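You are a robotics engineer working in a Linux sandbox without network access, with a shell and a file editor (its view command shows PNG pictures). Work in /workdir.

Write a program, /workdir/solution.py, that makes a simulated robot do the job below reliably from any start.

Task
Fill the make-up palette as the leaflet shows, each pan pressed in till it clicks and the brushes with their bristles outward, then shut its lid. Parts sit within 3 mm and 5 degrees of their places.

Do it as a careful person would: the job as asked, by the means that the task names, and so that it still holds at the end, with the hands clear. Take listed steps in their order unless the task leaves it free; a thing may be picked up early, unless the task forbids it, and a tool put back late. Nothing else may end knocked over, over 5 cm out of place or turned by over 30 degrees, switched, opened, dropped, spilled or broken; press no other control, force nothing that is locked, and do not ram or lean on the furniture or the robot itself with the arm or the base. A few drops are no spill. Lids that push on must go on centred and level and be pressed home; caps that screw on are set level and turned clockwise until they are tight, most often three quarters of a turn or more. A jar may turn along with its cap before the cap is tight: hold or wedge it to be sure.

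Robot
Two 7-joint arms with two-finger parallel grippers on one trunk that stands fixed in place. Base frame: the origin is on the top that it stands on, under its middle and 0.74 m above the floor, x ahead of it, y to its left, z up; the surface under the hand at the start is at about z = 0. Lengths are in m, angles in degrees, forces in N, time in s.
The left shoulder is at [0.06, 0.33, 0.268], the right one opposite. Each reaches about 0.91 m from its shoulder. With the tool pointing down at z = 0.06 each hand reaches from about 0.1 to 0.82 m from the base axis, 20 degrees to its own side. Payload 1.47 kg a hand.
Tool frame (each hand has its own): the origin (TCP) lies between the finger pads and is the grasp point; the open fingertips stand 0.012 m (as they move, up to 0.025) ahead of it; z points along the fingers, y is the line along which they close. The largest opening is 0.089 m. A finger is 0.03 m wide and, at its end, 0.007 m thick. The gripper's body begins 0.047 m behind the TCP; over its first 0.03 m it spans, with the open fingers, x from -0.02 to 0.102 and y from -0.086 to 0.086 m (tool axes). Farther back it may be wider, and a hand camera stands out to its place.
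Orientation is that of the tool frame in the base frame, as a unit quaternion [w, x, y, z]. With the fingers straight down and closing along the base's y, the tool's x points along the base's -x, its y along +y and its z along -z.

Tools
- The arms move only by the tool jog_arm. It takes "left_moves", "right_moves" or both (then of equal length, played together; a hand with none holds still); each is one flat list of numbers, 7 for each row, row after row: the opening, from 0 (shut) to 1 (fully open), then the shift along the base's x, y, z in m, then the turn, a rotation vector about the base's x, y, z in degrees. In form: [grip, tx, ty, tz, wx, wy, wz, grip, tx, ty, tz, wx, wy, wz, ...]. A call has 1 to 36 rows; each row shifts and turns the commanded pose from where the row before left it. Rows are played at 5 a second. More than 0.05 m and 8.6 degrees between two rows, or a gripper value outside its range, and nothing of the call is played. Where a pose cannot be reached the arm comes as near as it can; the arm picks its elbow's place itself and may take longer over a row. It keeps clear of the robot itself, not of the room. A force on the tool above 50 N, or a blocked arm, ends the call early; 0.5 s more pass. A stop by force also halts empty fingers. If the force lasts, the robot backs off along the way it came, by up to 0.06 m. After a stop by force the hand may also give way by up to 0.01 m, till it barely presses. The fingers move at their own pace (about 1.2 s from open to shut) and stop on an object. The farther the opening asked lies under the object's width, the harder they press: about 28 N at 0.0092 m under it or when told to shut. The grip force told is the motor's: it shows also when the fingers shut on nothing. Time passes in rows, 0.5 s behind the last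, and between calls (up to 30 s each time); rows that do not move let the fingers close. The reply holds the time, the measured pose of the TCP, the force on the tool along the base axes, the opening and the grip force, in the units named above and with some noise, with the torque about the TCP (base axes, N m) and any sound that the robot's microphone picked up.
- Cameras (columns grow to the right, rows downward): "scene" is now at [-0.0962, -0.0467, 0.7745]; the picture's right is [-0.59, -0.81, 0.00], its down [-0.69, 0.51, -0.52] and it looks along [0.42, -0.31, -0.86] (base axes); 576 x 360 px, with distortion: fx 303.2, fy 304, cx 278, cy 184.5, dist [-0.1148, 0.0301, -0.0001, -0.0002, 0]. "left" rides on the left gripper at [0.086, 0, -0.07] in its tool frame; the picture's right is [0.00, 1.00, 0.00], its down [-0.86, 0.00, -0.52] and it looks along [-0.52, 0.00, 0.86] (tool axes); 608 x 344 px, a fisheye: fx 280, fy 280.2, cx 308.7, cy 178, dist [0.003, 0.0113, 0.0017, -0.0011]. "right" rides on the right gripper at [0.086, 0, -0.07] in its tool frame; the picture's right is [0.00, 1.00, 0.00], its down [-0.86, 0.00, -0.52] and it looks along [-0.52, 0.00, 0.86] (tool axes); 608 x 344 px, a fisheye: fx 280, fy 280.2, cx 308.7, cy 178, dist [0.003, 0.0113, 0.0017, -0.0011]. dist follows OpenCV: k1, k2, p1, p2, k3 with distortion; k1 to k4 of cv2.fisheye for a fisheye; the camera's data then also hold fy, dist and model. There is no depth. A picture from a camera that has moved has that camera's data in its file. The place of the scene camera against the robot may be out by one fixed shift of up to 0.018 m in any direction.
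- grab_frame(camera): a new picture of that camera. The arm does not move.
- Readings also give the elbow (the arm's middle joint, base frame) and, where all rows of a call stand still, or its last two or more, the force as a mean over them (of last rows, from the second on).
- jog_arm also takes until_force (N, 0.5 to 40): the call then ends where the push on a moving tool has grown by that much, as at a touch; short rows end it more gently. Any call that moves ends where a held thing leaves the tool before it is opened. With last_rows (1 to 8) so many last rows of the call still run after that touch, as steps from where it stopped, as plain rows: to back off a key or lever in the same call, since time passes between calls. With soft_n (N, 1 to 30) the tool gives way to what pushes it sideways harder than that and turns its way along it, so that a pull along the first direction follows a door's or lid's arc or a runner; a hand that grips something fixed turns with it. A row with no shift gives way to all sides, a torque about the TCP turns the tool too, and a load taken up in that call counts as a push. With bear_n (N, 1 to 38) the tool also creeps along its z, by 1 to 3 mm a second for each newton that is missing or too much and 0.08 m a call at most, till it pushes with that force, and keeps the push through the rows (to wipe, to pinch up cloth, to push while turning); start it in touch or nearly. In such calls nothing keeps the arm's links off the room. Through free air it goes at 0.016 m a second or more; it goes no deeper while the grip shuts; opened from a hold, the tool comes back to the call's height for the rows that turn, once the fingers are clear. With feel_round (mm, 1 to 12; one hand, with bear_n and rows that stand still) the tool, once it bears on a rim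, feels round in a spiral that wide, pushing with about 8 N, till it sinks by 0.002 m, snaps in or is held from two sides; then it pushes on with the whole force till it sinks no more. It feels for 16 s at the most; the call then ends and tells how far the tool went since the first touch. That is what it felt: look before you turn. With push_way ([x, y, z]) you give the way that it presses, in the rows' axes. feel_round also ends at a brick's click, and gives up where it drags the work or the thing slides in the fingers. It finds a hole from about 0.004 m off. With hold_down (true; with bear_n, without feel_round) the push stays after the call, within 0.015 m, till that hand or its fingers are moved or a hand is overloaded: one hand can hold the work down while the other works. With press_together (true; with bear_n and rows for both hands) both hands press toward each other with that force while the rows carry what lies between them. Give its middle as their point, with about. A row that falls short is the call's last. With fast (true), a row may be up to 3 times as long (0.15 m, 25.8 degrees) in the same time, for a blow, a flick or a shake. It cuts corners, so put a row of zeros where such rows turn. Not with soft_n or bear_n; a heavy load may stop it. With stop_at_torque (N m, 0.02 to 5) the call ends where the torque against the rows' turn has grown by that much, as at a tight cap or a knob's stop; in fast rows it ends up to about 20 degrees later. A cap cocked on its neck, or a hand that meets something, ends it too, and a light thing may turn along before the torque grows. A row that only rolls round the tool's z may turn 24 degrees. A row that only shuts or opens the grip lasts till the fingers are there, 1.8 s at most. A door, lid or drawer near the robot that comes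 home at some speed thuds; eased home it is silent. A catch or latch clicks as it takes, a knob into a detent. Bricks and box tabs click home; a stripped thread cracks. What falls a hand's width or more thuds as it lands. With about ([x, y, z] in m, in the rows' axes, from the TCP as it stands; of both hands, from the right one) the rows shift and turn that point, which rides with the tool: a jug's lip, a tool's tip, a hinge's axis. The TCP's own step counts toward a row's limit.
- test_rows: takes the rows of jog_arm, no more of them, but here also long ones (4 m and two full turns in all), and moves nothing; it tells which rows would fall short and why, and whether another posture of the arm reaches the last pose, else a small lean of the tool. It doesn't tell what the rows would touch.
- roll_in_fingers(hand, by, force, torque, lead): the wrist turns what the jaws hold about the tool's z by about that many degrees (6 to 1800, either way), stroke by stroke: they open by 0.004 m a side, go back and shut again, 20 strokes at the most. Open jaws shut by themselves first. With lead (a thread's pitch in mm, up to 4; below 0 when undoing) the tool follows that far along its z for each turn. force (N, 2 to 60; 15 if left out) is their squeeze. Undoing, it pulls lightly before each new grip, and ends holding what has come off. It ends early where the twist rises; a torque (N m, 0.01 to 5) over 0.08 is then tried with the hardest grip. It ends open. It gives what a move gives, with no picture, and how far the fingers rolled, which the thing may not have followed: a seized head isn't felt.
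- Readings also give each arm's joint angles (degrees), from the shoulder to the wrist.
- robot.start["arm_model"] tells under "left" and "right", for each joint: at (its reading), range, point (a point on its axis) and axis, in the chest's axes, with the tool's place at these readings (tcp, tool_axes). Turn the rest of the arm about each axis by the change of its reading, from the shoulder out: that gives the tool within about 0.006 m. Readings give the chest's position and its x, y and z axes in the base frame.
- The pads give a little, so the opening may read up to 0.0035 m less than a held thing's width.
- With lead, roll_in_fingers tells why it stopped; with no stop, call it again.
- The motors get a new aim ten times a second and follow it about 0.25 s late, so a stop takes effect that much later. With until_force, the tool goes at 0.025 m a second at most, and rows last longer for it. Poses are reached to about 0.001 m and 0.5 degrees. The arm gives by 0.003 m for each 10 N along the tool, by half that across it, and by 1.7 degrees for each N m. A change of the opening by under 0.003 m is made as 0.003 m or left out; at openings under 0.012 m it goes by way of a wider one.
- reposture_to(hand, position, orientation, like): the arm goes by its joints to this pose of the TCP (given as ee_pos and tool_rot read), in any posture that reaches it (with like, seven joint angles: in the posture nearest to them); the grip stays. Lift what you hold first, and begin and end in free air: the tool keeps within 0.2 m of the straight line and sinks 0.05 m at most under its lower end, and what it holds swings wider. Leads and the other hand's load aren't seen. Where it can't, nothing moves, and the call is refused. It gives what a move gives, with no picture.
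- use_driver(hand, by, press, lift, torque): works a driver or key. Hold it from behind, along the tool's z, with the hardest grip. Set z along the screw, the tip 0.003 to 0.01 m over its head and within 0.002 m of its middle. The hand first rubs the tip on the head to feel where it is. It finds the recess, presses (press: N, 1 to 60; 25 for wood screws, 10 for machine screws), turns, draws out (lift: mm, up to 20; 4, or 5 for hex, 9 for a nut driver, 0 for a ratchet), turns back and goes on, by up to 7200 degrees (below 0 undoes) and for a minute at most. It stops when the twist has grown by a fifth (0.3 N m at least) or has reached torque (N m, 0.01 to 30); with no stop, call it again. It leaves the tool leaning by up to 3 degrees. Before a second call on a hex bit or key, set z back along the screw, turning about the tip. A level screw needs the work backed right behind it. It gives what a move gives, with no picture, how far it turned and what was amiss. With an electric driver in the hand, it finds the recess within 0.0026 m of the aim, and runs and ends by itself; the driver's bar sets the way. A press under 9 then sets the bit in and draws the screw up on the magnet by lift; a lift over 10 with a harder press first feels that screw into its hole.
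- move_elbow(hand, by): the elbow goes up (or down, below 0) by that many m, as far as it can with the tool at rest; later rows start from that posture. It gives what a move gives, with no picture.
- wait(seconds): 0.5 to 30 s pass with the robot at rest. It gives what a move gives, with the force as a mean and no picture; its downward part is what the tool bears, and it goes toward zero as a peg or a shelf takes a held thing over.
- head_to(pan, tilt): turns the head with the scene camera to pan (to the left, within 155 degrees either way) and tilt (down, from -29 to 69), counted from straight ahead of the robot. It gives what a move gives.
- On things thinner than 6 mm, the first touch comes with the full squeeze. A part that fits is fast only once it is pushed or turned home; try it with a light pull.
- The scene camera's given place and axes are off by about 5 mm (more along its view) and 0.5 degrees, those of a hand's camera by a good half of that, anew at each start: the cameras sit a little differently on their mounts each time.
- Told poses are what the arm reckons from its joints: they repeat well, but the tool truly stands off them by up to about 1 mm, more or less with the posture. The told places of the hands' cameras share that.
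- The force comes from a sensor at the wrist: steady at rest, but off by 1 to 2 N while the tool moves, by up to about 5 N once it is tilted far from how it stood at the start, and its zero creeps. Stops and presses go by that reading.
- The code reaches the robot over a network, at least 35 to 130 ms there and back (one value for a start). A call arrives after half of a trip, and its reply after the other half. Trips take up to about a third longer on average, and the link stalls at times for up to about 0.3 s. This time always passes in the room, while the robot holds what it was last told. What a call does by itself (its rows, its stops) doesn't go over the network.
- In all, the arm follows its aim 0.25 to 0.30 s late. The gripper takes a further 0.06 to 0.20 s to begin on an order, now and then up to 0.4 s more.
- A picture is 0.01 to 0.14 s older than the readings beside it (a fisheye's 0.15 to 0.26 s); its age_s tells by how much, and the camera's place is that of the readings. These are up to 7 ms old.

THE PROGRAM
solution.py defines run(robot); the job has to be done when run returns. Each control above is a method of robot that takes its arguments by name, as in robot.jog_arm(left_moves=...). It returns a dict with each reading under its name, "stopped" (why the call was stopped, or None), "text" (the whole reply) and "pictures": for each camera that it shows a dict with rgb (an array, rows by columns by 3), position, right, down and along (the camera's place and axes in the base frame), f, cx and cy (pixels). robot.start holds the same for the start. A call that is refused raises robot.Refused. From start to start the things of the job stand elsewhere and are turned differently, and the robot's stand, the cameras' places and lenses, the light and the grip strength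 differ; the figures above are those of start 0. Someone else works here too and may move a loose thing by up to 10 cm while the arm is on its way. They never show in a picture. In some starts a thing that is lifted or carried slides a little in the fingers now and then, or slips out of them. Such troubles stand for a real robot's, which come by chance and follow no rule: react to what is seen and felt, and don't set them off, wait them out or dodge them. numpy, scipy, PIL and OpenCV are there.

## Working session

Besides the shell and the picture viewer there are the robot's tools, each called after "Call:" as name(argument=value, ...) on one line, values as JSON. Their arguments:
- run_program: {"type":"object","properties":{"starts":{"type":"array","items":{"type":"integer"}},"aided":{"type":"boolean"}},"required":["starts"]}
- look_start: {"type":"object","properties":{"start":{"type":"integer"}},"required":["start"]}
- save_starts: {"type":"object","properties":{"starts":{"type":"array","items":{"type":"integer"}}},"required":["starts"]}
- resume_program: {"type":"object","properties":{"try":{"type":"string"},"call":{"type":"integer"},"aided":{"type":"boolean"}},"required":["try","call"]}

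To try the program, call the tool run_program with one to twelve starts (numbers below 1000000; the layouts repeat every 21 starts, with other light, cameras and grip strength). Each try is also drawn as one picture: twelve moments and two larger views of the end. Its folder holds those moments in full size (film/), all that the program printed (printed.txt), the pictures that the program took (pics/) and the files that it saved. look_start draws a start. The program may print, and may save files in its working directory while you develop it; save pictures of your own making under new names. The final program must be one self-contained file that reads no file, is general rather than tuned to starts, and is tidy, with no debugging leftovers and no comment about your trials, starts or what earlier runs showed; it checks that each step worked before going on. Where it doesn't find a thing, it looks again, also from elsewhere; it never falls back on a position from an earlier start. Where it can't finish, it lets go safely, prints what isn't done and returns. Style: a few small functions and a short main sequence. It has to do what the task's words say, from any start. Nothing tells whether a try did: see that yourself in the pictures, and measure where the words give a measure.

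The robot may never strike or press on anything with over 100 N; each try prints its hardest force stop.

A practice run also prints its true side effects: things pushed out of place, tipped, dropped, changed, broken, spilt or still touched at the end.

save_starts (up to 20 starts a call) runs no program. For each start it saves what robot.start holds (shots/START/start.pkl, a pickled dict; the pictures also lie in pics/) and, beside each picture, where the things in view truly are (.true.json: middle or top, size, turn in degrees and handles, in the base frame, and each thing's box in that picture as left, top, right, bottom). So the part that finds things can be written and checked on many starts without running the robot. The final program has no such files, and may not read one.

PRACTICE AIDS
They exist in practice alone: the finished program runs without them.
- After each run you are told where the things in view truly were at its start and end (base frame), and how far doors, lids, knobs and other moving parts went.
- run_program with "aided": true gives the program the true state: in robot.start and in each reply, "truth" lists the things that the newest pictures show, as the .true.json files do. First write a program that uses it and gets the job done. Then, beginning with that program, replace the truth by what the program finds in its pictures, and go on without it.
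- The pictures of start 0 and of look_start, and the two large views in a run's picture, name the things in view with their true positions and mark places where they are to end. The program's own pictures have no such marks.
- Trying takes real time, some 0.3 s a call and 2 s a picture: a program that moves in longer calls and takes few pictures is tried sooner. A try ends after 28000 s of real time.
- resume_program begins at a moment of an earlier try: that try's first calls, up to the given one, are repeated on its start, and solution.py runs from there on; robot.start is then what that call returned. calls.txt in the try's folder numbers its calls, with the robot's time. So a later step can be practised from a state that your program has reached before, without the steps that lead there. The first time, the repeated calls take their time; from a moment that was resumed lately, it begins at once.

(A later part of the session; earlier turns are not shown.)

```bash
cd /workdir && cat src/d_arm.py src/e_view.py src/f_find.py
```

```text
# ---------------------------------------------------------------- moving

STIFFNESS = 1400


def hops(hand, a, b):
    """Cut a straight joint move into pieces in which the tool stays near a straight line."""
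    for count in itertools.count(int(max(abs(b - a)[:6].max() / 1.4, abs(b - a)[6] / 2.8)) + 1):
        tcp = link_frames(hand, np.linspace(a, b, 8 * count + 1))[0][:, 7]
        pieces = [tcp[i:i + 9] for i in range(0, 8 * count, 8)]
        if all(np.linalg.norm(p - np.linspace(p[0], p[-1], 9), axis=1).max() < .12
               and min(p[0, 2], p[-1, 2]) - p[:, 2].min() < .025 for p in pieces):
            return np.linspace(a, b, count + 1)[1:]


@dataclass
class Held:
    """A part in a hand: where it lay, the plan for it, and its foot and spheres in the tool frame."""
    part: Thing
    plan: 'Plan'
    foot: np.ndarray
    spheres: list


class Arms:
    """Both arms: one works while the other stays parked."""

    def __init__(self, robot, world):
        self.robot, self.world, self.reading = robot, world, {}
        self.opening = {hand: MAX_OPENING for hand in HANDS}
        self.retreat = {hand: [] for hand in HANDS}
        self.refused = []
        self.held = None
        self.sounds = 0
        self.mount = {camera: np.zeros(6) for camera in (*HANDS, 'scene')}
        self.note(robot.start)

    def note(self, reply):
        self.reading = reply
        self.sounds += any(word in str(reply.get('heard')) for word in ('snap', 'click'))
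        for hand in HANDS:
            angles = JOINT_SIGN[hand] * np.array(reply[hand + '_joint angles']) + JOINT_ZERO
            self.world.posture[hand] = np.radians(angles)
        if self.held and (self.width(self.held.plan.hand) < .005 or 'left the tool' in str(reply.get('stopped'))):
            held, self.held = self.held, None
            self.world.last_seen = self.pose(held.plan.hand)[0]
            raise Failed(f'{held.part.name} slipped out')
        return reply

    def pose(self, hand):
        w, *xyz = self.reading[hand + '_tool_rot']
        return np.array(self.reading[hand + '_ee_pos']), Rotation.from_quat([*xyz, w]).as_matrix()

    def width(self, hand):
        return self.reading[hand + '_width']

    def jog(self, hand, poses=(), opening=None, step=.04, **stops):
        """Move the TCP straight through poses; with none, only the fingers move."""
        if opening is not None:
            self.opening[hand] = opening
        moves = [] if poses else [np.zeros(6)]
        for (p0, R0), (p1, R1) in itertools.pairwise([self.pose(hand), *poses]):
            turn = Rotation.from_matrix(R1 @ R0.T).as_rotvec(degrees=True)
            count = int(max(np.linalg.norm(p1 - p0) / step, np.linalg.norm(turn) / 8)) + 1
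            moves += [np.r_[p1 - p0, turn] / count] * count
        rows = [[self.opening[hand] / MAX_OPENING, *move.tolist()] for move in moves]
        for start in range(0, len(rows), 36):
            try:
                reply = self.note(self.robot.jog_arm(**{hand + '_moves': sum(rows[start:start + 36], [])}, **stops))
            except self.robot.Refused as reason:
                raise Failed(reason) from None
            if reply['stopped']:
                break
        return reply

    def check_way(self, hand, poses, skip):
        """Make sure that the whole arm would stay clear if it were jogged through poses; gives the last posture."""
        track = follow(hand, self.world.posture[hand][None], poses)[:, 0]
        spare = self.world.clearance(hand, track, hand_spheres(self.width(hand)), skip, self.world.posture)
        if (spare.min(0) < -SLACK - (.004, .003, .006, .002, .006)).any() or not within_range(track).all():
            self.world.shunned.append(track[-1])
            raise Failed(f'the way of the {hand} arm is not clear {spare.min(0).round(3)}')
        return track[-1]

    def glide(self, hand, poses, skip, **stops):
        """Jog through poses along a checked way, and see that the hand has got there or met the force asked."""
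        last = self.check_way(hand, poses, skip)
        reply = self.jog(hand, poses, **stops)
        if not (stops and reply['stopped']) and np.linalg.norm(self.pose(hand)[0] - poses[-1][0]) > .004:
            self.world.shunned.append(last)
            raise Failed(f'the {hand} arm fell short')
        return reply

    def touch(self, hand, pose, force):
        """Lower the tool slowly to a little under a pose, until it meets that force; how far above the pose it rests."""
        p, R = pose
        self.jog(hand, [(p + .008 * Z, R), (p - (.004 + force / STIFFNESS) * Z, R)], step=.002, until_force=force)
        return self.pose(hand)[0][2] - p[2]

    def retrace(self, hand, poses, opening=None):
        """Jog on through poses from the one that is nearest."""
        p, R = self.pose(hand)
        nearest = np.argmin([np.linalg.norm(point - p) + .05 * np.linalg.norm(axes - R) for point, axes in poses])
        self.jog(hand, poses[nearest:], opening)

    def back_off(self, hand, opening=None):
        """Go back the way that the hand has come down."""
        poses, self.retreat[hand] = self.retreat[hand], []
        if poses:
            self.retrace(hand, poses, opening)

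    def hop(self, hand, q):
        """Go straight by the joints to a posture; tells whether the arm has got there."""
        p, R = tool_pose(hand, q)
        x, y, z, w = Rotation.from_matrix(R).as_quat()
        like = (np.degrees(q) - JOINT_ZERO) * JOINT_SIGN[hand]
        try:
            reply = self.note(self.robot.reposture_to(hand=hand, position=p.tolist(),
                                                      orientation=[w, x, y, z], like=like.tolist()))
        except self.robot.Refused:
            self.refused.append((self.world.posture[hand], q))
            return False
        if reply['stopped']:
            raise Failed(reply['stopped'])
        origins = link_frames(hand, [q, self.world.posture[hand]])[0]
        return abs(origins[0] - origins[1]).max() < .04 and abs(self.world.posture[hand] - q).max() < .6

    def travel(self, hand, goal):
        """Go by the joints to a posture, around everything known; plan anew where the arm strays or refuses."""
        self.refused = []
        self.world.shunned.append(goal)
        for _ in range(3):
            path = self.world.route(hand, goal, hand_spheres(self.width(hand)), self.refused)
            if path is None:
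                break
            if all(self.hop(hand, q) for a, b in itertools.pairwise(path) for q in hops(hand, a, b)):
                self.world.shunned.pop()
                return
        raise Failed(f'the {hand} arm found no way')

    def park(self, hand):
        if abs(self.world.posture[hand] - PARK[hand])[:6].max() > .15:
            self.travel(hand, np.r_[PARK[hand][:6], self.world.posture[hand][6]])

    def go(self, hand, goal, opening=None):
        """Park the other arm and travel with the fingers a little open, then set them to an opening."""
        self.park(HANDS[hand == 'left'])
        opening = self.width(hand) if opening is None else opening
        if abs(max(opening, .018) - self.width(hand)) > .002:
            self.jog(hand, opening=max(opening, .018))
        self.travel(hand, goal)
        if opening < .01:
            self.jog(hand, opening=opening)

    def look(self, camera):
        """A picture, once the arms have come to rest."""
        self.note(self.robot.wait(seconds=.6))
        screens = []
        if camera in HANDS:
            p, R = self.pose(camera)
            spheres = np.vstack([hand_spheres(self.width(camera)), *(self.held.spheres if self.held else [])])
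            screens = np.c_[p + spheres[:, :3] @ R.T, spheres[:, 3]][spheres[:, 2] > -.06]
        return View(self.robot.grab_frame(camera=camera)['pictures'][camera], self.mount[camera], screens)


# ---------------------------------------------------------------- pictures

LEAFLET_SLOPE = 3.0
CAMERA_AT = np.array([.086, 0, -.07])
# Logarithms of red, green and blue to lightness, saturation and hue; the wood's grain leaves the hue alone.
TONE = np.float32([(.3, .5, .2), (.45, .44, -.89), (.89, -1.34, .45)])


class View:
    """A picture as tones against the table's wood; mount corrects its camera's place, screens are spheres before it."""

    def __init__(self, picture, mount=np.zeros(6), screens=()):
        self.picture, self.mount, self.screens = picture, mount, list(screens)
        self.told = np.array([picture[axis] for axis in ('right', 'down', 'along')]).T
        self.rgb = cv2.GaussianBlur(np.float32(picture['rgb']), (0, 0), .7)
        tone = np.log(self.rgb + 8) @ TONE.T
        smooth, lit = cv2.GaussianBlur(tone, (0, 0), 1.3), self.rgb[..., 0] > 45
        warm = smooth[lit & (smooth[..., 1] > .14)]
        counts, *edges = np.histogram2d(warm[:, 1], warm[:, 2], 50, ((.1, .6), (-.25, .25)), weights=warm[:, 1] ** 2)
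        peak = np.unravel_index(ndimage.gaussian_filter(counts, 1.5).argmax(), counts.shape)
        usual = np.median(warm[np.hypot(warm[:, 1] - edges[0][peak[0]], warm[:, 2] - edges[1][peak[1]]) < .06], 0)
        self.tone, smooth = tone - usual, smooth - usual
        self.level = float(np.exp(usual[0]))
        self.wood = np.uint8(lit & (smooth[..., 0] > -.7) & (abs(smooth[..., 1]) < .17) & (abs(smooth[..., 2]) < .035))

    @property
    def position(self):
        return self.picture['position'] + self.told @ self.mount[:3]

    def project(self, points):
        lens = self.picture
        x, y, z = np.moveaxis((points - self.position) @ self.told @ rot(self.mount[3:]), -1, 0)
        k, radius = lens['dist'], np.hypot(x, y) + 1e-9
        angle = np.arctan2(radius, z)
        if lens['model'] == 'fisheye':
            bent = angle * np.polyval([*k[::-1], 1], np.minimum(angle, 1.5) ** 2)
        else:
            slope = np.tan(np.minimum(angle, 1.1))
            bent = slope * np.polyval([k[4], k[1], k[0], 1], slope ** 2)
        return np.stack([lens['cx'] + lens['f'] * bent * x / radius, lens['cy'] + lens['fy'] * bent * y / radius], -1)

    def covers(self, pixels, border=1):
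        return ((pixels > border) & (pixels < np.array(self.wood.shape[::-1]) - 1 - border)).all(-1)

    def hides(self, points, screens=()):
        """Which points lie behind the gripper, or behind further spheres."""
        spheres = np.reshape([*self.screens, *screens], (-1, 4))
        centres = spheres[:, :3] - self.position
        along = unit(points - self.position) @ centres.T
        return (((centres ** 2).sum(1) - along ** 2 < (1.25 * spheres[:, 3] + .002) ** 2) & (along > 0)).any(1)

    def sample(self, image, points):
        return pixels_at(image, self.project(points))


def pixels_at(image, pixels):
    """The image at fractional pixels; zero outside it."""
    values = cv2.remap(image, np.float32(pixels).reshape(len(pixels), -1, 2), None, cv2.INTER_LINEAR)
    return values.reshape(pixels.shape[:-1] + image.shape[2:])


def find_wall(views, way, needed):
    """How far the table's wood reaches in a direction, where it meets a wall: the farthest that so many views show."""
    table, ends = grid(np.array([-.08, -1.1, 0]), .004, (250, 330, 1))[:, :, 0], []
    for view in views:
        wood = ndimage.binary_opening(view.sample(view.wood, table), np.ones((5, 5)))
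        farthest = np.where(wood, table @ way, 0).max(abs(way).argmax())
        if farthest.max() > .3:
            ends.append(np.percentile(farthest[farthest > .3], 90))
    if len(ends) < needed:
        raise Failed('the table is not in view')
    return sorted(ends)[-needed]


def find_heights(views):
    """How high things may stand: all is free from the lowest point up through which the table has been seen."""
    tops, hidden = grid(GRID_CORNER, GRID_STEP, (*GRID_SHAPE[:2], 1))[:, :, 0], np.ones(GRID_SHAPE[:2], bool)
    insides = [cv2.distanceTransform(view.wood, cv2.DIST_L2, 3) for view in views]
    for _ in range(GRID_SHAPE[2]):
        for view, inside in zip(views, insides):
            points, margin = tops[hidden], .007 if view.picture['model'] == 'fisheye' else .03
            needed = margin * view.picture['f'] / np.linalg.norm(points - view.position, axis=-1)
            hidden[hidden] = view.sample(inside, points) <= np.maximum(needed, 4)
        tops[hidden, 2] += GRID_STEP
    heights = ndimage.grey_closing(tops[..., 2], 2)
    leaflets = ndimage.binary_dilation(ndimage.binary_opening(heights > .3, np.ones((9, 15))), iterations=8)
    for row in range(1, len(heights)):
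        slope = np.where(leaflets[row] & (heights[row - 1] < .3), LEAFLET_SLOPE * GRID_STEP, np.inf)
        heights[row] = np.minimum(heights[row], heights[row - 1] + slope)
    return heights


# ---------------------------------------------------------------- finding the palette

MOUNT_DOUBT = np.array([.002, .002, .004, .005, .005, .005])
BLOOM = -.15
FINE, COARSE = (.003, .003, .0015), (.012, .008, .005, .003, .0015)


def rectangle(half, spacing):
    """Points along a rectangle's sides and the outward direction at each."""
    points, outward = [], []
    for way, side in itertools.product((0, 1), (-1, 1)):
        length = half[1 - way] - spacing
        for along in np.linspace(-length, length, int(2 * length / spacing) + 1):
            outward.append(side * (X, Y)[way])
            points.append(outward[-1] * half[way] + along * (Y, X)[way])
    return np.array(points), np.array(outward)


def seek_edges(view, points, ways, reach, clear):
    """The first clear edge in the picture, going each way across each point: pixels, normals and contrast."""
    pixels = view.project(points)
    normals = unit(view.project(points + 1e-3 * np.cross(Z, ways)) - pixels) @ [[0, 1], [-1, 0]]
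    spans = ((view.project(points + reach * ways) - pixels) * normals).sum(1, keepdims=True) + 1
    steps = np.arange(-1, 1.001, .25 / np.ceil(spans.max() + 1)) * np.ceil(spans.max() + 1)
    profile = pixels_at(view.rgb, pixels[:, None] + steps[:, None] * normals[:, None])
    change = np.linalg.norm(profile[:, 8:] - profile[:, :-8], axis=2) / view.level
    peaks = change * (change == ndimage.maximum_filter1d(change, 7)) * (abs(steps[4:-4]) < spans - .25)
    first = (peaks >= clear * peaks.max(1, keepdims=True)).argmax(1)
    contrast = peaks[np.arange(len(first)), first]
    weight = np.maximum(change - .75 * contrast[:, None], 1e-9) * (abs(np.arange(change.shape[1]) - first[:, None]) < 5)
    pixels = pixels + (weight @ steps[4:-4] / weight.sum(1))[:, None] * normals
    return pixels, normals, contrast * view.covers(pixels, 4)


def soften(errors, scale):
    """Errors for a fit in which the far-off ones count little."""
    return scale * np.arcsinh(errors / scale)


def palette_edges(view, palette, fitted, reach):
    """Points in sight on the deck's outline and the fitted parts, in the palette's frame, and the edges seen there."""
    points, outward = rectangle(PALETTE_SIZE / 2, .003)
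    points[:, 2] = PALETTE_SIZE[2]
    to_camera = (view.position - palette.foot) @ rot_z(palette.yaw) - points
    screens = [sphere for name in fitted for sphere in place_of(name, palette).spheres()]
    side_hidden = (to_camera * outward).sum(1) < .1 * to_camera[:, 2]
    lines = [(points, outward, side_hidden & ~view.hides(palette.at(points), screens), np.full(len(points), .3))]
    for name in fitted:
        place = place_of(name, replace(palette, foot=np.zeros(3), yaw=0))
        points, outward = face_outline(place.shape)
        points = place.at(points)
        lines.append((points, outward @ rot_z(place.yaw).T, ~view.hides(palette.at(points)), np.full(len(points), .5)))
    points, outward, seen, clear = (np.concatenate(column) for column in zip(*lines))
    to_camera = (view.position - palette.foot) @ rot_z(palette.yaw) - points
    seen &= view.covers(view.project(palette.at(points)), 6) & (abs((to_camera * outward).sum(1)) < to_camera[:, 2])
    edges = seek_edges(view, palette.at(points), outward @ rot_z(palette.yaw).T, reach, clear[:, None] if reach < .004 else 1)
    return [values[seen] for values in (points, outward, *edges)]


def fit_palette(views, palette, fitted=(), reaches=FINE, calibrate=False):
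    """The palette's pose that suits its edges in the views, and the share of them that agree, in the worse direction.

    With calibrate, the views, all of one camera, get that camera's true mount. Without, the height is left a
    little free, which takes up what is amiss in the camera's."""
    def moved(values):
        foot = np.r_[palette.foot[:2] + values[:2], 0 if calibrate else values[3]]
        return replace(palette, foot=foot, yaw=palette.yaw + values[2])

    def errors(values):
        for view in views * calibrate:
            view.mount = values[3:]
        return np.concatenate([((view.project(moved(values).at(points)) - pixels) * normals).sum(1) - BLOOM
                               for view, (points, _, pixels, normals, _) in zip(views, edges)])

    values = np.r_[0, 0, 0, views[0].mount if calibrate else 0]
    doubt = np.r_[reaches[0], reaches[0], .1, MOUNT_DOUBT if calibrate else .001]
    for reach in reaches:
        edges = [palette_edges(view, moved(values), fitted, reach) for view in views]
        found = np.concatenate([edge[4] for edge in edges]) > FAINT
        values = least_squares(lambda v: np.r_[soften(errors(v), 150 * reach) * found, v / doubt], values, x_scale=.01).x
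    tolerance = .4 + .0005 * views[0].picture['f'] / np.linalg.norm(views[0].position - palette.foot)
    agree, ways = found & (abs(errors(values)) < tolerance), abs(np.concatenate([edge[1] for edge in edges])[:, :2])
    return moved(values), ((agree @ ways + 4) / (ways.sum(0) + 4)).min()


def spot_palette(views, wall):
    """The palette roughly: a dark rectangle of its size in the wood; its hinge may be on either side."""
    step = .004
    table = grid(np.array([-.05, wall, PALETTE_SIZE[2] / 2]), step, (170, 300, 1))[:, :, 0]
    wood = np.any([view.sample(view.wood, table) for view in views], 0)
    dark = np.any([view.sample(view.tone, table)[..., 0] < -.5 for view in views], 0) & ~wood
    patch, found = grid(np.array([-.16, -.16, 0]), step, (81, 81, 1))[:, :, 0], []
    for yaw in np.radians(np.arange(0, 180, 3)):
        beyond = np.concatenate([side * (patch @ rot_z(yaw))[..., :2] - PALETTE_SIZE[:2] / 2 for side in (-1, 1)], 2)
        strips = [(beyond.argmax(2) == side) & (abs(beyond.max(2) - .009) < .005) for side in range(4)]
        inside = mean_over(beyond.max(2) < 0)
        score = cv2.filter2D(np.float32(~wood), -1, inside) ** 6 * np.minimum(2 * cv2.filter2D(np.float32(dark), -1, inside), 1) ** 3
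        score *= np.prod([cv2.filter2D(np.float32(wood), -1, mean_over(strip)) for strip in strips], 0)
        found.append((score.max(), yaw, table.reshape(-1, 3)[score.argmax()]))
    score, yaw, middle = max(found, key=lambda best: best[0])
    if score < .15:
        raise Failed('the palette is not in view')
    return Thing('palette', 'palette', middle * (1, 1, 0), yaw)


def mean_over(mask):
    return np.float32(mask / mask.sum())


def hinge_signs(views, palette):
    """How well the golden knuckles show where the hinge should be, and the wood paler behind the lid."""
    hinge, axes = lid_frame(palette, LID_OPEN)
    knuckles = palette.at(HINGE + np.outer([-.08, -.07, -.06, .06, .07, .08], X))
    plate = hinge + grid(np.array([-.1, -.12, LID_DEPTH]), .01, (21, 11, 1))[:, :, 0] @ axes.T
    behind = [view.sample(view.tone, plate)[view.sample(view.wood, plate) > 0, 1] for view in views]
    return np.mean([view.sample(view.tone, knuckles)[:, 1] for view in views]) - 2 * np.concatenate([[0], *behind]).mean()
```

```bash
cd /workdir && cat src/f_parts.py src/g_plan.py
```

```text
# ---------------------------------------------------------------- finding the parts

FAINT = .04
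GREY = np.array([0, -.33, -.01])
TONES = {'champagne': (.34, -.15, -.02), 'gilt': (-.07, .49, -.18), 'copper': (-.24, .49, .27),
         'cocoa': (-.69, -.02, .19), 'plum': (-.5, -.65, .65), 'petal': (.12, -.23, .44),
         'frost': (.47, -.34, -.02), 'slate': (-.3, -.37, -.01), 'moss': (-.33, .13, -.58),
         'lagoon': (-.32, -.77, -.91), 'navy': (-.62, -.94, .08), 'poppy': (-.54, .09, .94),
         'pink brush': (.13, -.22, .27), 'white brush': (.4, -.27, -.01)}
# The face of one colour on top of each shape: its size, its middle along the part, and how much of its box it fills.
FACES = {'square': ((.0285, .0285), 0, 1), 'round': ((.0405, .0405), 0, .785), 'brush': ((.0675, .0097), -.0163, 1)}

CIRCLE = rot_z(np.linspace(0, 2 * np.pi, 36)) @ X


def colour_misfit(name, tone):
    """How ill a tone suits a part, allowing for the clear lid, which greys what lies behind it."""
    colour, clear = np.array(TONES[name]) - GREY, np.linspace(.35, 1.1, 16)[:, None]
    doubt = np.array([.1, .04, .025]) + .1 * abs(colour)
    return ((((tone - GREY - clear * colour) / doubt) ** 2).sum(1) + (3 * (1 - clear[:, 0])) ** 2).min()


def patches(view, corner, step, shape):
    """Patches of even colour at the height of the parts' tops: shape, misfit, middle and direction of each."""
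    tone = view.sample(view.tone, grid(corner, step, (*shape, 1))[:, :, 0])
    finder = cv2.MSER_create(5, int(3e-4 / step ** 2), int(1.7e-3 / step ** 2), .6, 0)
    for channel, gain in enumerate((100, 130, 130)):
        for region in finder.detectRegions(np.uint8(np.clip(128 + gain * tone[..., channel], 0, 255)))[0]:
            middle, sides, angle = cv2.minAreaRect(np.ascontiguousarray(region[:, ::-1]))
            size = (np.sort(sides)[::-1] + .5) * step
            for kind, (face, _, fill) in FACES.items():
                misfit = (((size - face) / (.002 + .04 * np.array(face))) ** 2).sum()
                misfit += ((len(region) * step ** 2 / size.prod() - fill) / .1) ** 2
                if misfit < 12:
                    yaw = np.radians(angle + 90 * (sides[1] > sides[0]))
                    yield kind, misfit, corner + step * np.r_[region.mean(0)[::-1], 0], yaw


def face_tone(view, shape, middle, yaw):
    return np.median(view.sample(view.tone, middle + (CIRCLE * np.r_[FACES[shape][0], 0] / 4) @ rot_z(yaw).T), 0)


def face_outline(shape):
    """Points round a part's top face, in its frame, and the outward direction at each."""
    face, offset, _ = FACES[shape]
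    if shape == 'round':
        outward = rot_z(np.linspace(0, 2 * np.pi, 48, endpoint=False)) @ X
        points = outward * face[0] / 2
    else:
        points, outward = rectangle(np.array(face) / 2, .002)
    return points + (offset, 0, SIZES[shape][2]), outward


def fit_face(view, part):
    """The part moved so that its top face suits the view, and the share of that outline that shows."""
    points, outward = face_outline(part.shape)
    scale = view.picture['f'] / np.linalg.norm(view.position - part.foot)

    def moved(values):
        return replace(part, foot=part.foot + (*values[:2], 0), yaw=part.yaw + values[2])

    def misfit(values):
        errors = ((view.project(moved(values).at(points)) - pixels) * normals).sum(1) + values[3] * 100
        return np.r_[soften(errors, .5) * (contrast > FAINT), values[2:] / (1, .003)]

    values = np.zeros(4)
    for reach in (.003, .0015):
        guess = moved(values)
        pixels, normals, contrast = seek_edges(view, guess.at(points), outward @ rot_z(guess.yaw).T, reach, .5)
        values = least_squares(misfit, values, x_scale=.01).x
    return moved(values), ((abs(misfit(values)[:-2]) < soften(.6 + .0003 * scale, .5)) & (contrast > FAINT)).mean()


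def bristles(view, middle, yaw):
    """How much the line beyond a brush handle's end stands out from what lies on both sides of it."""
    lines = grid(np.array([.037, -.011, -.003]), np.array([.002, .011, 0]), (13, 3, 1))[:, :, 0]
    left, line, right = view.sample(view.tone, middle + lines @ rot_z(yaw).T).swapaxes(0, 1)
    return np.minimum(abs(line - left).sum(1), abs(line - right).sum(1)).mean()


def spot_parts(view, wall):
    """What a view may show: (worth, part) for each patch and each part that it resembles."""
    spots, taken = [], []
    for shape, misfit, middle, yaw in sorted(patches(view, np.array([-.1, wall, .011]), .00125, (580, 920)),
                                             key=lambda patch: patch[1]):
        if any(np.linalg.norm(middle - other) < .015 for other in taken):
            continue
        face, offset, _ = FACES[shape]
        ring = middle + (CIRCLE * np.r_[np.array(face) * .7 + .012, 0]) @ rot_z(yaw).T
        wood = view.sample(view.wood, ring) > 0
        if wood.mean() < .45 or not view.covers(view.project(ring)).mean() > .8:
            continue
        tone = face_tone(view, shape, middle, yaw) - np.median(view.sample(view.tone, ring)[wood, 0]) * X
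        if shape == 'brush':
            yaw += np.pi * (bristles(view, middle, yaw) < bristles(view, middle, yaw + np.pi))
        misfits = {name: colour_misfit(name, tone) for name in LEAFLET if LEAFLET[name][0] == shape}
        if min(misfits.values()) > 20:
            continue
        part, share = fit_face(view, Thing('', shape, middle * (1, 1, 0) - offset * rot_z(yaw)[:, 0], yaw))
        if share > .55:
            taken.append(middle)
            nearness = min(view.position[2] / np.linalg.norm(view.position - part.foot) ** 2, 4)
            spots += [(nearness * share ** 2 * np.exp(-misfit / 6), replace(part, name=name))
                      for name, misfit in misfits.items() if misfit < 20]
    return spots


def name_parts(spots, names):
    """Each of the named parts that the spots show, where the views agree best."""
    found = {}
    votes = [(sum(w for w, other in spots if other.name == part.name and np.linalg.norm(other.foot - part.foot) < .02)
              + worth, part) for worth, part in spots if part.name in names]
    for vote, part in sorted(votes, key=lambda pair: -pair[0]):
        if vote > .5 and part.name not in found and all(np.linalg.norm(part.foot - other.foot) > .018 for other in found.values()):
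            found[part.name] = part
    return found


def sightlines(view, name, near):
    """From the camera to each patch near a point that looks like a part: misfit, origin, direction and the patch's turn."""
    lines = []
    for shape, misfit, middle, yaw in patches(view, near * (1, 1, 0) + (-.2, -.2, .02), .001, (400, 400)):
        if shape == LEAFLET[name][0] and (colour := colour_misfit(name, face_tone(view, shape, middle, yaw))) < 20:
            lines.append((misfit + colour, view.position, unit(middle - view.position), yaw))
    return lines


def spot_stray(world, name, lines):
    """A part that may lie on the palette or askew, from where the sightlines of two views meet; or None."""
    shape, found = LEAFLET[name][0], []
    tops = [part.at((FACES[part.shape][1], 0, part.size[2])) for part in world.parts.values()]
    for (misfit, a, u, yaw), (other_misfit, b, v, other_yaw) in itertools.combinations(lines, 2):
        if np.linalg.norm(np.cross(u, v)) < .3:
            continue
        s, t = np.linalg.lstsq(np.c_[u, -v], b - a, rcond=None)[0]
        top, gap = (a + s * u + b + t * v) / 2, np.linalg.norm(a + s * u - b - t * v)
        foot = top - SIZES[shape][2] * Z
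        lowest = SEAT - .004 if box_distance(top * (1, 1, 0), world.palette.box()) < 0 else -.004
        if (gap < .004 and lowest < foot[2] < .035 and world.around(top[None])[0] > 0
                and all(np.linalg.norm(top - known) > .007 for known in tops)):
            yaw += wrap(other_yaw - yaw, np.pi if shape == 'brush' else np.pi / 2) / 2
            stray = Thing(name, shape, np.maximum(foot, (-1, -1, 0)), yaw, stray=True)
            found.append((misfit + other_misfit + (gap / .001) ** 2, stray))
    return min(found, key=lambda pair: pair[0])[1] if found else None


# ---------------------------------------------------------------- choosing how to take hold

PLACING_LEANS = np.radians([0, 15, -15, 30, 45])
FETCHING_LEANS = np.radians([0, 15, -15, 30, -30, 45, 55, 65])
GRIP_HEIGHT = .0055
PLAY = .008
HALF_TURNS, QUARTER_TURNS, ANY_TURNS = (np.radians(np.arange(0, 360, step)) for step in (180, 90, 15))
SQUARE_TURNS = {'square': QUARTER_TURNS, 'round': ANY_TURNS[::2], 'brush': HALF_TURNS}


@dataclass
class Grip:
    """How a hand gets at a part: the tool's turn against it, its lean, and the posture that it starts from."""
    part: Thing
    hand: str
    turn: float
    lean: float
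    cost: float
    posture: np.ndarray


@dataclass
class Plan:
    """The grips where a part lies and where it goes, and the TCP's poses from above the one to above the other."""
    take: Grip
    put: Grip
    carry: list

    @property
    def hand(self):
        return self.take.hand


def span(part, turn):
    """The part's width between fingers that are turned so against it."""
    return part.size[1] if part.shape == 'round' else abs(part.size[:2] * (np.sin(turn), np.cos(turn))).sum()


def grip_pose(part, turn, lean):
    """The TCP's pose where the pads hold the top of the part, their patch of contact over its middle."""
    R, side, slope = tool_axes(part.yaw + turn, lean), -1 if lean < 0 else 1, np.tan(abs(lean)) + 1e-6
    offset = min((part.size[2] - GRIP_HEIGHT) * (1 / slope - slope) / 3, PAD_HALF)
    corner = part.foot + GRIP_HEIGHT * Z + side * offset * rot_z(part.yaw + turn) @ X
    return corner - R @ (-side * PAD_HALF, 0, fingertip(span(part, turn))), R


def press_pose(part, turn, lean):
    """The TCP's pose where the shut fingertips bear on the middle of the part."""
    R = tool_axes(part.yaw + turn, lean)
    return part.at(part.size[2] * Z) - R @ (-np.sign(lean) * PAD_HALF, 0, fingertip(0)), R


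def approach(pose):
    """From where the camera has a look, along the fingers and then straight down to the pose."""
    p, R = pose
    return [(p + .015 * Z - back * R[:, 2], R) for back in (.06, .04, .02, 0)] + [pose]


def touched(*parts):
    """What the fingers may come close to when they hold a part."""
    return [part.name for part in parts] + ['palette'] * any(part.foot[2] > .004 for part in parts)


def grips(world, part, hand, lean, turns):
    """The ways in which a hand gets at a part, the best first."""
    found = []
    for turn in turns:
        gripper = hand_spheres(span(part, turn) + PLAY)
        way = world.reach(hand, approach(grip_pose(part, turn, lean)), gripper, touched(part))
        if way:
            found.append(Grip(part, hand, turn, lean, way[0] + 1.5 * abs(lean), way[1]))
    return sorted(found, key=lambda grip: grip.cost)


def carries(take, put):
    """Ways that keep a part level from above one grip to above another: round the arm's base, ever higher or wider."""
    (p0, R0), (p1, R1) = (approach(grip_pose(grip.part, grip.turn, grip.lean))[0] for grip in (take, put))
    base = BASE[take.hand]
    a, b = complex(*(p0 - base)[:2]), complex(*(p1 - base)[:2])
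    expected = np.angle(b / a) - (put.posture[6] - take.posture[6])
    turn = expected + wrap(Rotation.from_matrix(R1 @ R0.T).as_rotvec()[2] - expected)
    for lift, bulge in ((0, 0), (.06, 0), (.03, .08), (.12, .03), (.06, -.08), (.2, .08)):
        shares = np.linspace(0, 1, int(max((1.3 * abs(b - a) + 2 * abs(bulge)) / .03, abs(turn) / .13)) + 2)
        track = a * (b / a) ** shares
        track += bulge * np.sin(np.pi * shares) * track / abs(track)
        across = [(base + (point.real, point.imag, max(p0[2], p1[2]) + lift), rot_z(share * turn) @ R0)
                  for point, share in zip(track, shares)]
        ups = np.arange(0, lift, .03)
        yield [*((p0 + up * Z, R0) for up in ups), *across, *((p1 + up * Z, R1) for up in ups[::-1])]


def plan_transfer(world, takes, puts):
    """The plan that joins the best suited of these grips by a clear carry, or None."""
    pairs = [(take, put) for take in takes for put in puts if take.part.shape != 'brush' or take.turn == put.turn]
    pairs.sort(key=lambda pair: pair[0].cost + pair[1].cost + .2 * abs(pair[0].posture - pair[1].posture) @ JOINT_WEIGHT)
    for take, put in pairs[:4]:
        down, into = (approach(grip_pose(grip.part, grip.turn, grip.lean)) for grip in (take, put))
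        gripper, skip = hand_spheres(span(take.part, take.turn) + PLAY), touched(take.part, put.part)
        load = np.vstack([gripper, take.part.spheres(*down[-1])]) + (0, 0, 0, .003)
        for carry in carries(take, put):
            if world.hand_fits(carry[1:-1] or carry, load, [take.part.name]) and (
                    way := world.reach(take.hand, down, gripper, skip, [*carry, *into])):
                return Plan(replace(take, cost=way[0] + 1.5 * abs(take.lean), posture=way[1]), put, carry)
    return None


def plan_fitting(world, part):
    """The best plan that takes a part straight to its place, or None."""
    place, plans, turns = place_of(part.name, world.palette), [], SQUARE_TURNS[part.shape]
    for lean, hand in itertools.product(PLACING_LEANS, HANDS[::-1]):
        takes = grips(world, part, hand, lean, turns)
        if takes and (plan := plan_transfer(world, takes, grips(world, place, hand, lean, turns))):
            plans.append(plan)
        if any(plan.take.cost < 1.8 + 1.5 * abs(lean) for plan in plans):
            break
    return min((plan for plan in plans if plan.take.cost < 5), key=lambda plan: plan.take.cost, default=None)


def plan_pressing(world, name):
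    """The first good grip with which a hand gets at a part's place, else the best; or None."""
    place, found = place_of(name, world.palette), []
    for lean, hand in itertools.product(PLACING_LEANS, HANDS):
        found += grips(world, place, hand, lean, SQUARE_TURNS[place.shape])
        if any(grip.cost < 2 for grip in found):
            break
    return min(found, key=lambda grip: grip.cost, default=None)


def plan_fetching(world, part):
    """Grips of any kind that get a part from where it lies, the best first."""
    found = []
    for turns in (SQUARE_TURNS[part.shape], ANY_TURNS)[:1 + (part.shape != 'brush')]:
        for lean in FETCHING_LEANS:
            found += [grip for hand in HANDS for grip in grips(world, part, hand, lean, turns)[:2]]
            if any(grip.cost < 2.5 for grip in found):
                return sorted(found, key=lambda grip: grip.cost)
    return sorted(found, key=lambda grip: grip.cost)


def free_spots(world, name):
    """Places on the table with room round them, the roomiest near the palette first."""
    spots = grid(np.array([.14, world.wall + .12, 0]), .02, (20, 45, 1)).reshape(-1, 3)
    hinge, axes = lid_frame(world.palette, LID_OPEN)
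    under_lid = world.palette.at((0, .13, 0)), rot_z(world.palette.yaw), np.array([.13, .07, .1])
    room = [box_distance(spots, box) for box in (*world.boxes([name, 'lid']), under_lid)]
    room += [np.linalg.norm(spots - foot, axis=1) - .14 for foot in (*BASE.values(), np.zeros(3))]
    room = np.minimum(np.min(room, 0), world.around(spots + .005 * Z) - .015)
    worth = np.where(room > .045, np.minimum(room, .08) - .1 * np.linalg.norm(spots - world.palette.foot, axis=1), -1)
    while worth.max() > -1:
        best = spots[worth.argmax()]
        yield best, room[worth.argmax()]
        worth[np.linalg.norm(spots - best, axis=1) < .07] = -1


def plan_setting_down(world, take):
    """The plan that takes a part to a free spot from where it goes on to its place, or at least to one; or None."""
    options, part = [], take.part
    for spot, room in itertools.islice(free_spots(world, part.name), 12):
        if room < part.size[0] / 2 + .015 or np.linalg.norm(spot - part.foot) < .04:
            continue
        turned = (Thing(part.name, part.shape, spot, part.yaw + turn) for turn in ANY_TURNS[::3])
        puts = [put for there in turned for put in grips(world, there, take.hand, take.lean, [take.turn])]
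        if plan := plan_transfer(world, [take], puts):
            onward = plan_fitting(world.with_lid(LID_OPEN), plan.put.part)
            options.append((plan.take.cost + (onward.take.cost if onward else 10), plan))
            if min(cost for cost, _ in options) < take.cost + 1.5 + .7 * len(options):
                break
    return min(options, key=lambda option: option[0])[1] if options else None


def pinch_pose(palette, angle, side, slant, flip):
    """The TCP's pose where a corner of the pads holds a side wall of the lid, coming from its inside."""
    hinge, axes = lid_frame(palette, angle)
    R = axes @ np.array([[0, -1, 0], [np.sin(slant), 0, np.cos(slant)], [-np.cos(slant), 0, np.sin(slant)]])
    corner = hinge + axes @ (side * .121, .025 - LID_LENGTH, .007)
    return corner - R @ (-PAD_HALF, 0, fingertip(.003)), R @ rot_z(flip)


def pinch_poses(palette, start, end, *how):
    """Up to the lid's side wall, along with it from one angle to the other, and off it."""
    arc = [pinch_pose(palette, angle, *how) for angle in np.linspace(start, end, int(abs(end - start) / .1) + 2)]
    before, after = ((p - .035 * R[:, 2], R) for p, R in (arc[0], arc[-1]))
    return [before, *arc, after]


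def push_poses(palette, start, along, yaw, lean):
    """The shut fingertips from behind the raised lid along its arc until it nearly lies on the palette."""
    R, tips = tool_axes(palette.yaw + yaw, lean), []
    for angle in np.linspace(start + .3, .15, 16):
        hinge, axes = lid_frame(palette, angle)
        tips.append(hinge + axes @ (along, .025 - LID_LENGTH, LID_DEPTH))
    return [(tip - fingertip(0) * R[:, 2], R) for tip in (tips[0] + .04 * Z, *tips)]


def best_way(world, options, opening, skip):
    """The cheapest of (extra cost, poses, key) for either hand: hand, first posture and key; or None."""
    ways = [(extra + way[0], hand, way[1], key) for extra, poses, key in options for hand in HANDS
            if (way := world.reach(hand, poses, hand_spheres(opening), skip))]
    return min(ways, key=lambda way: way[0])[1:] if ways else None
```

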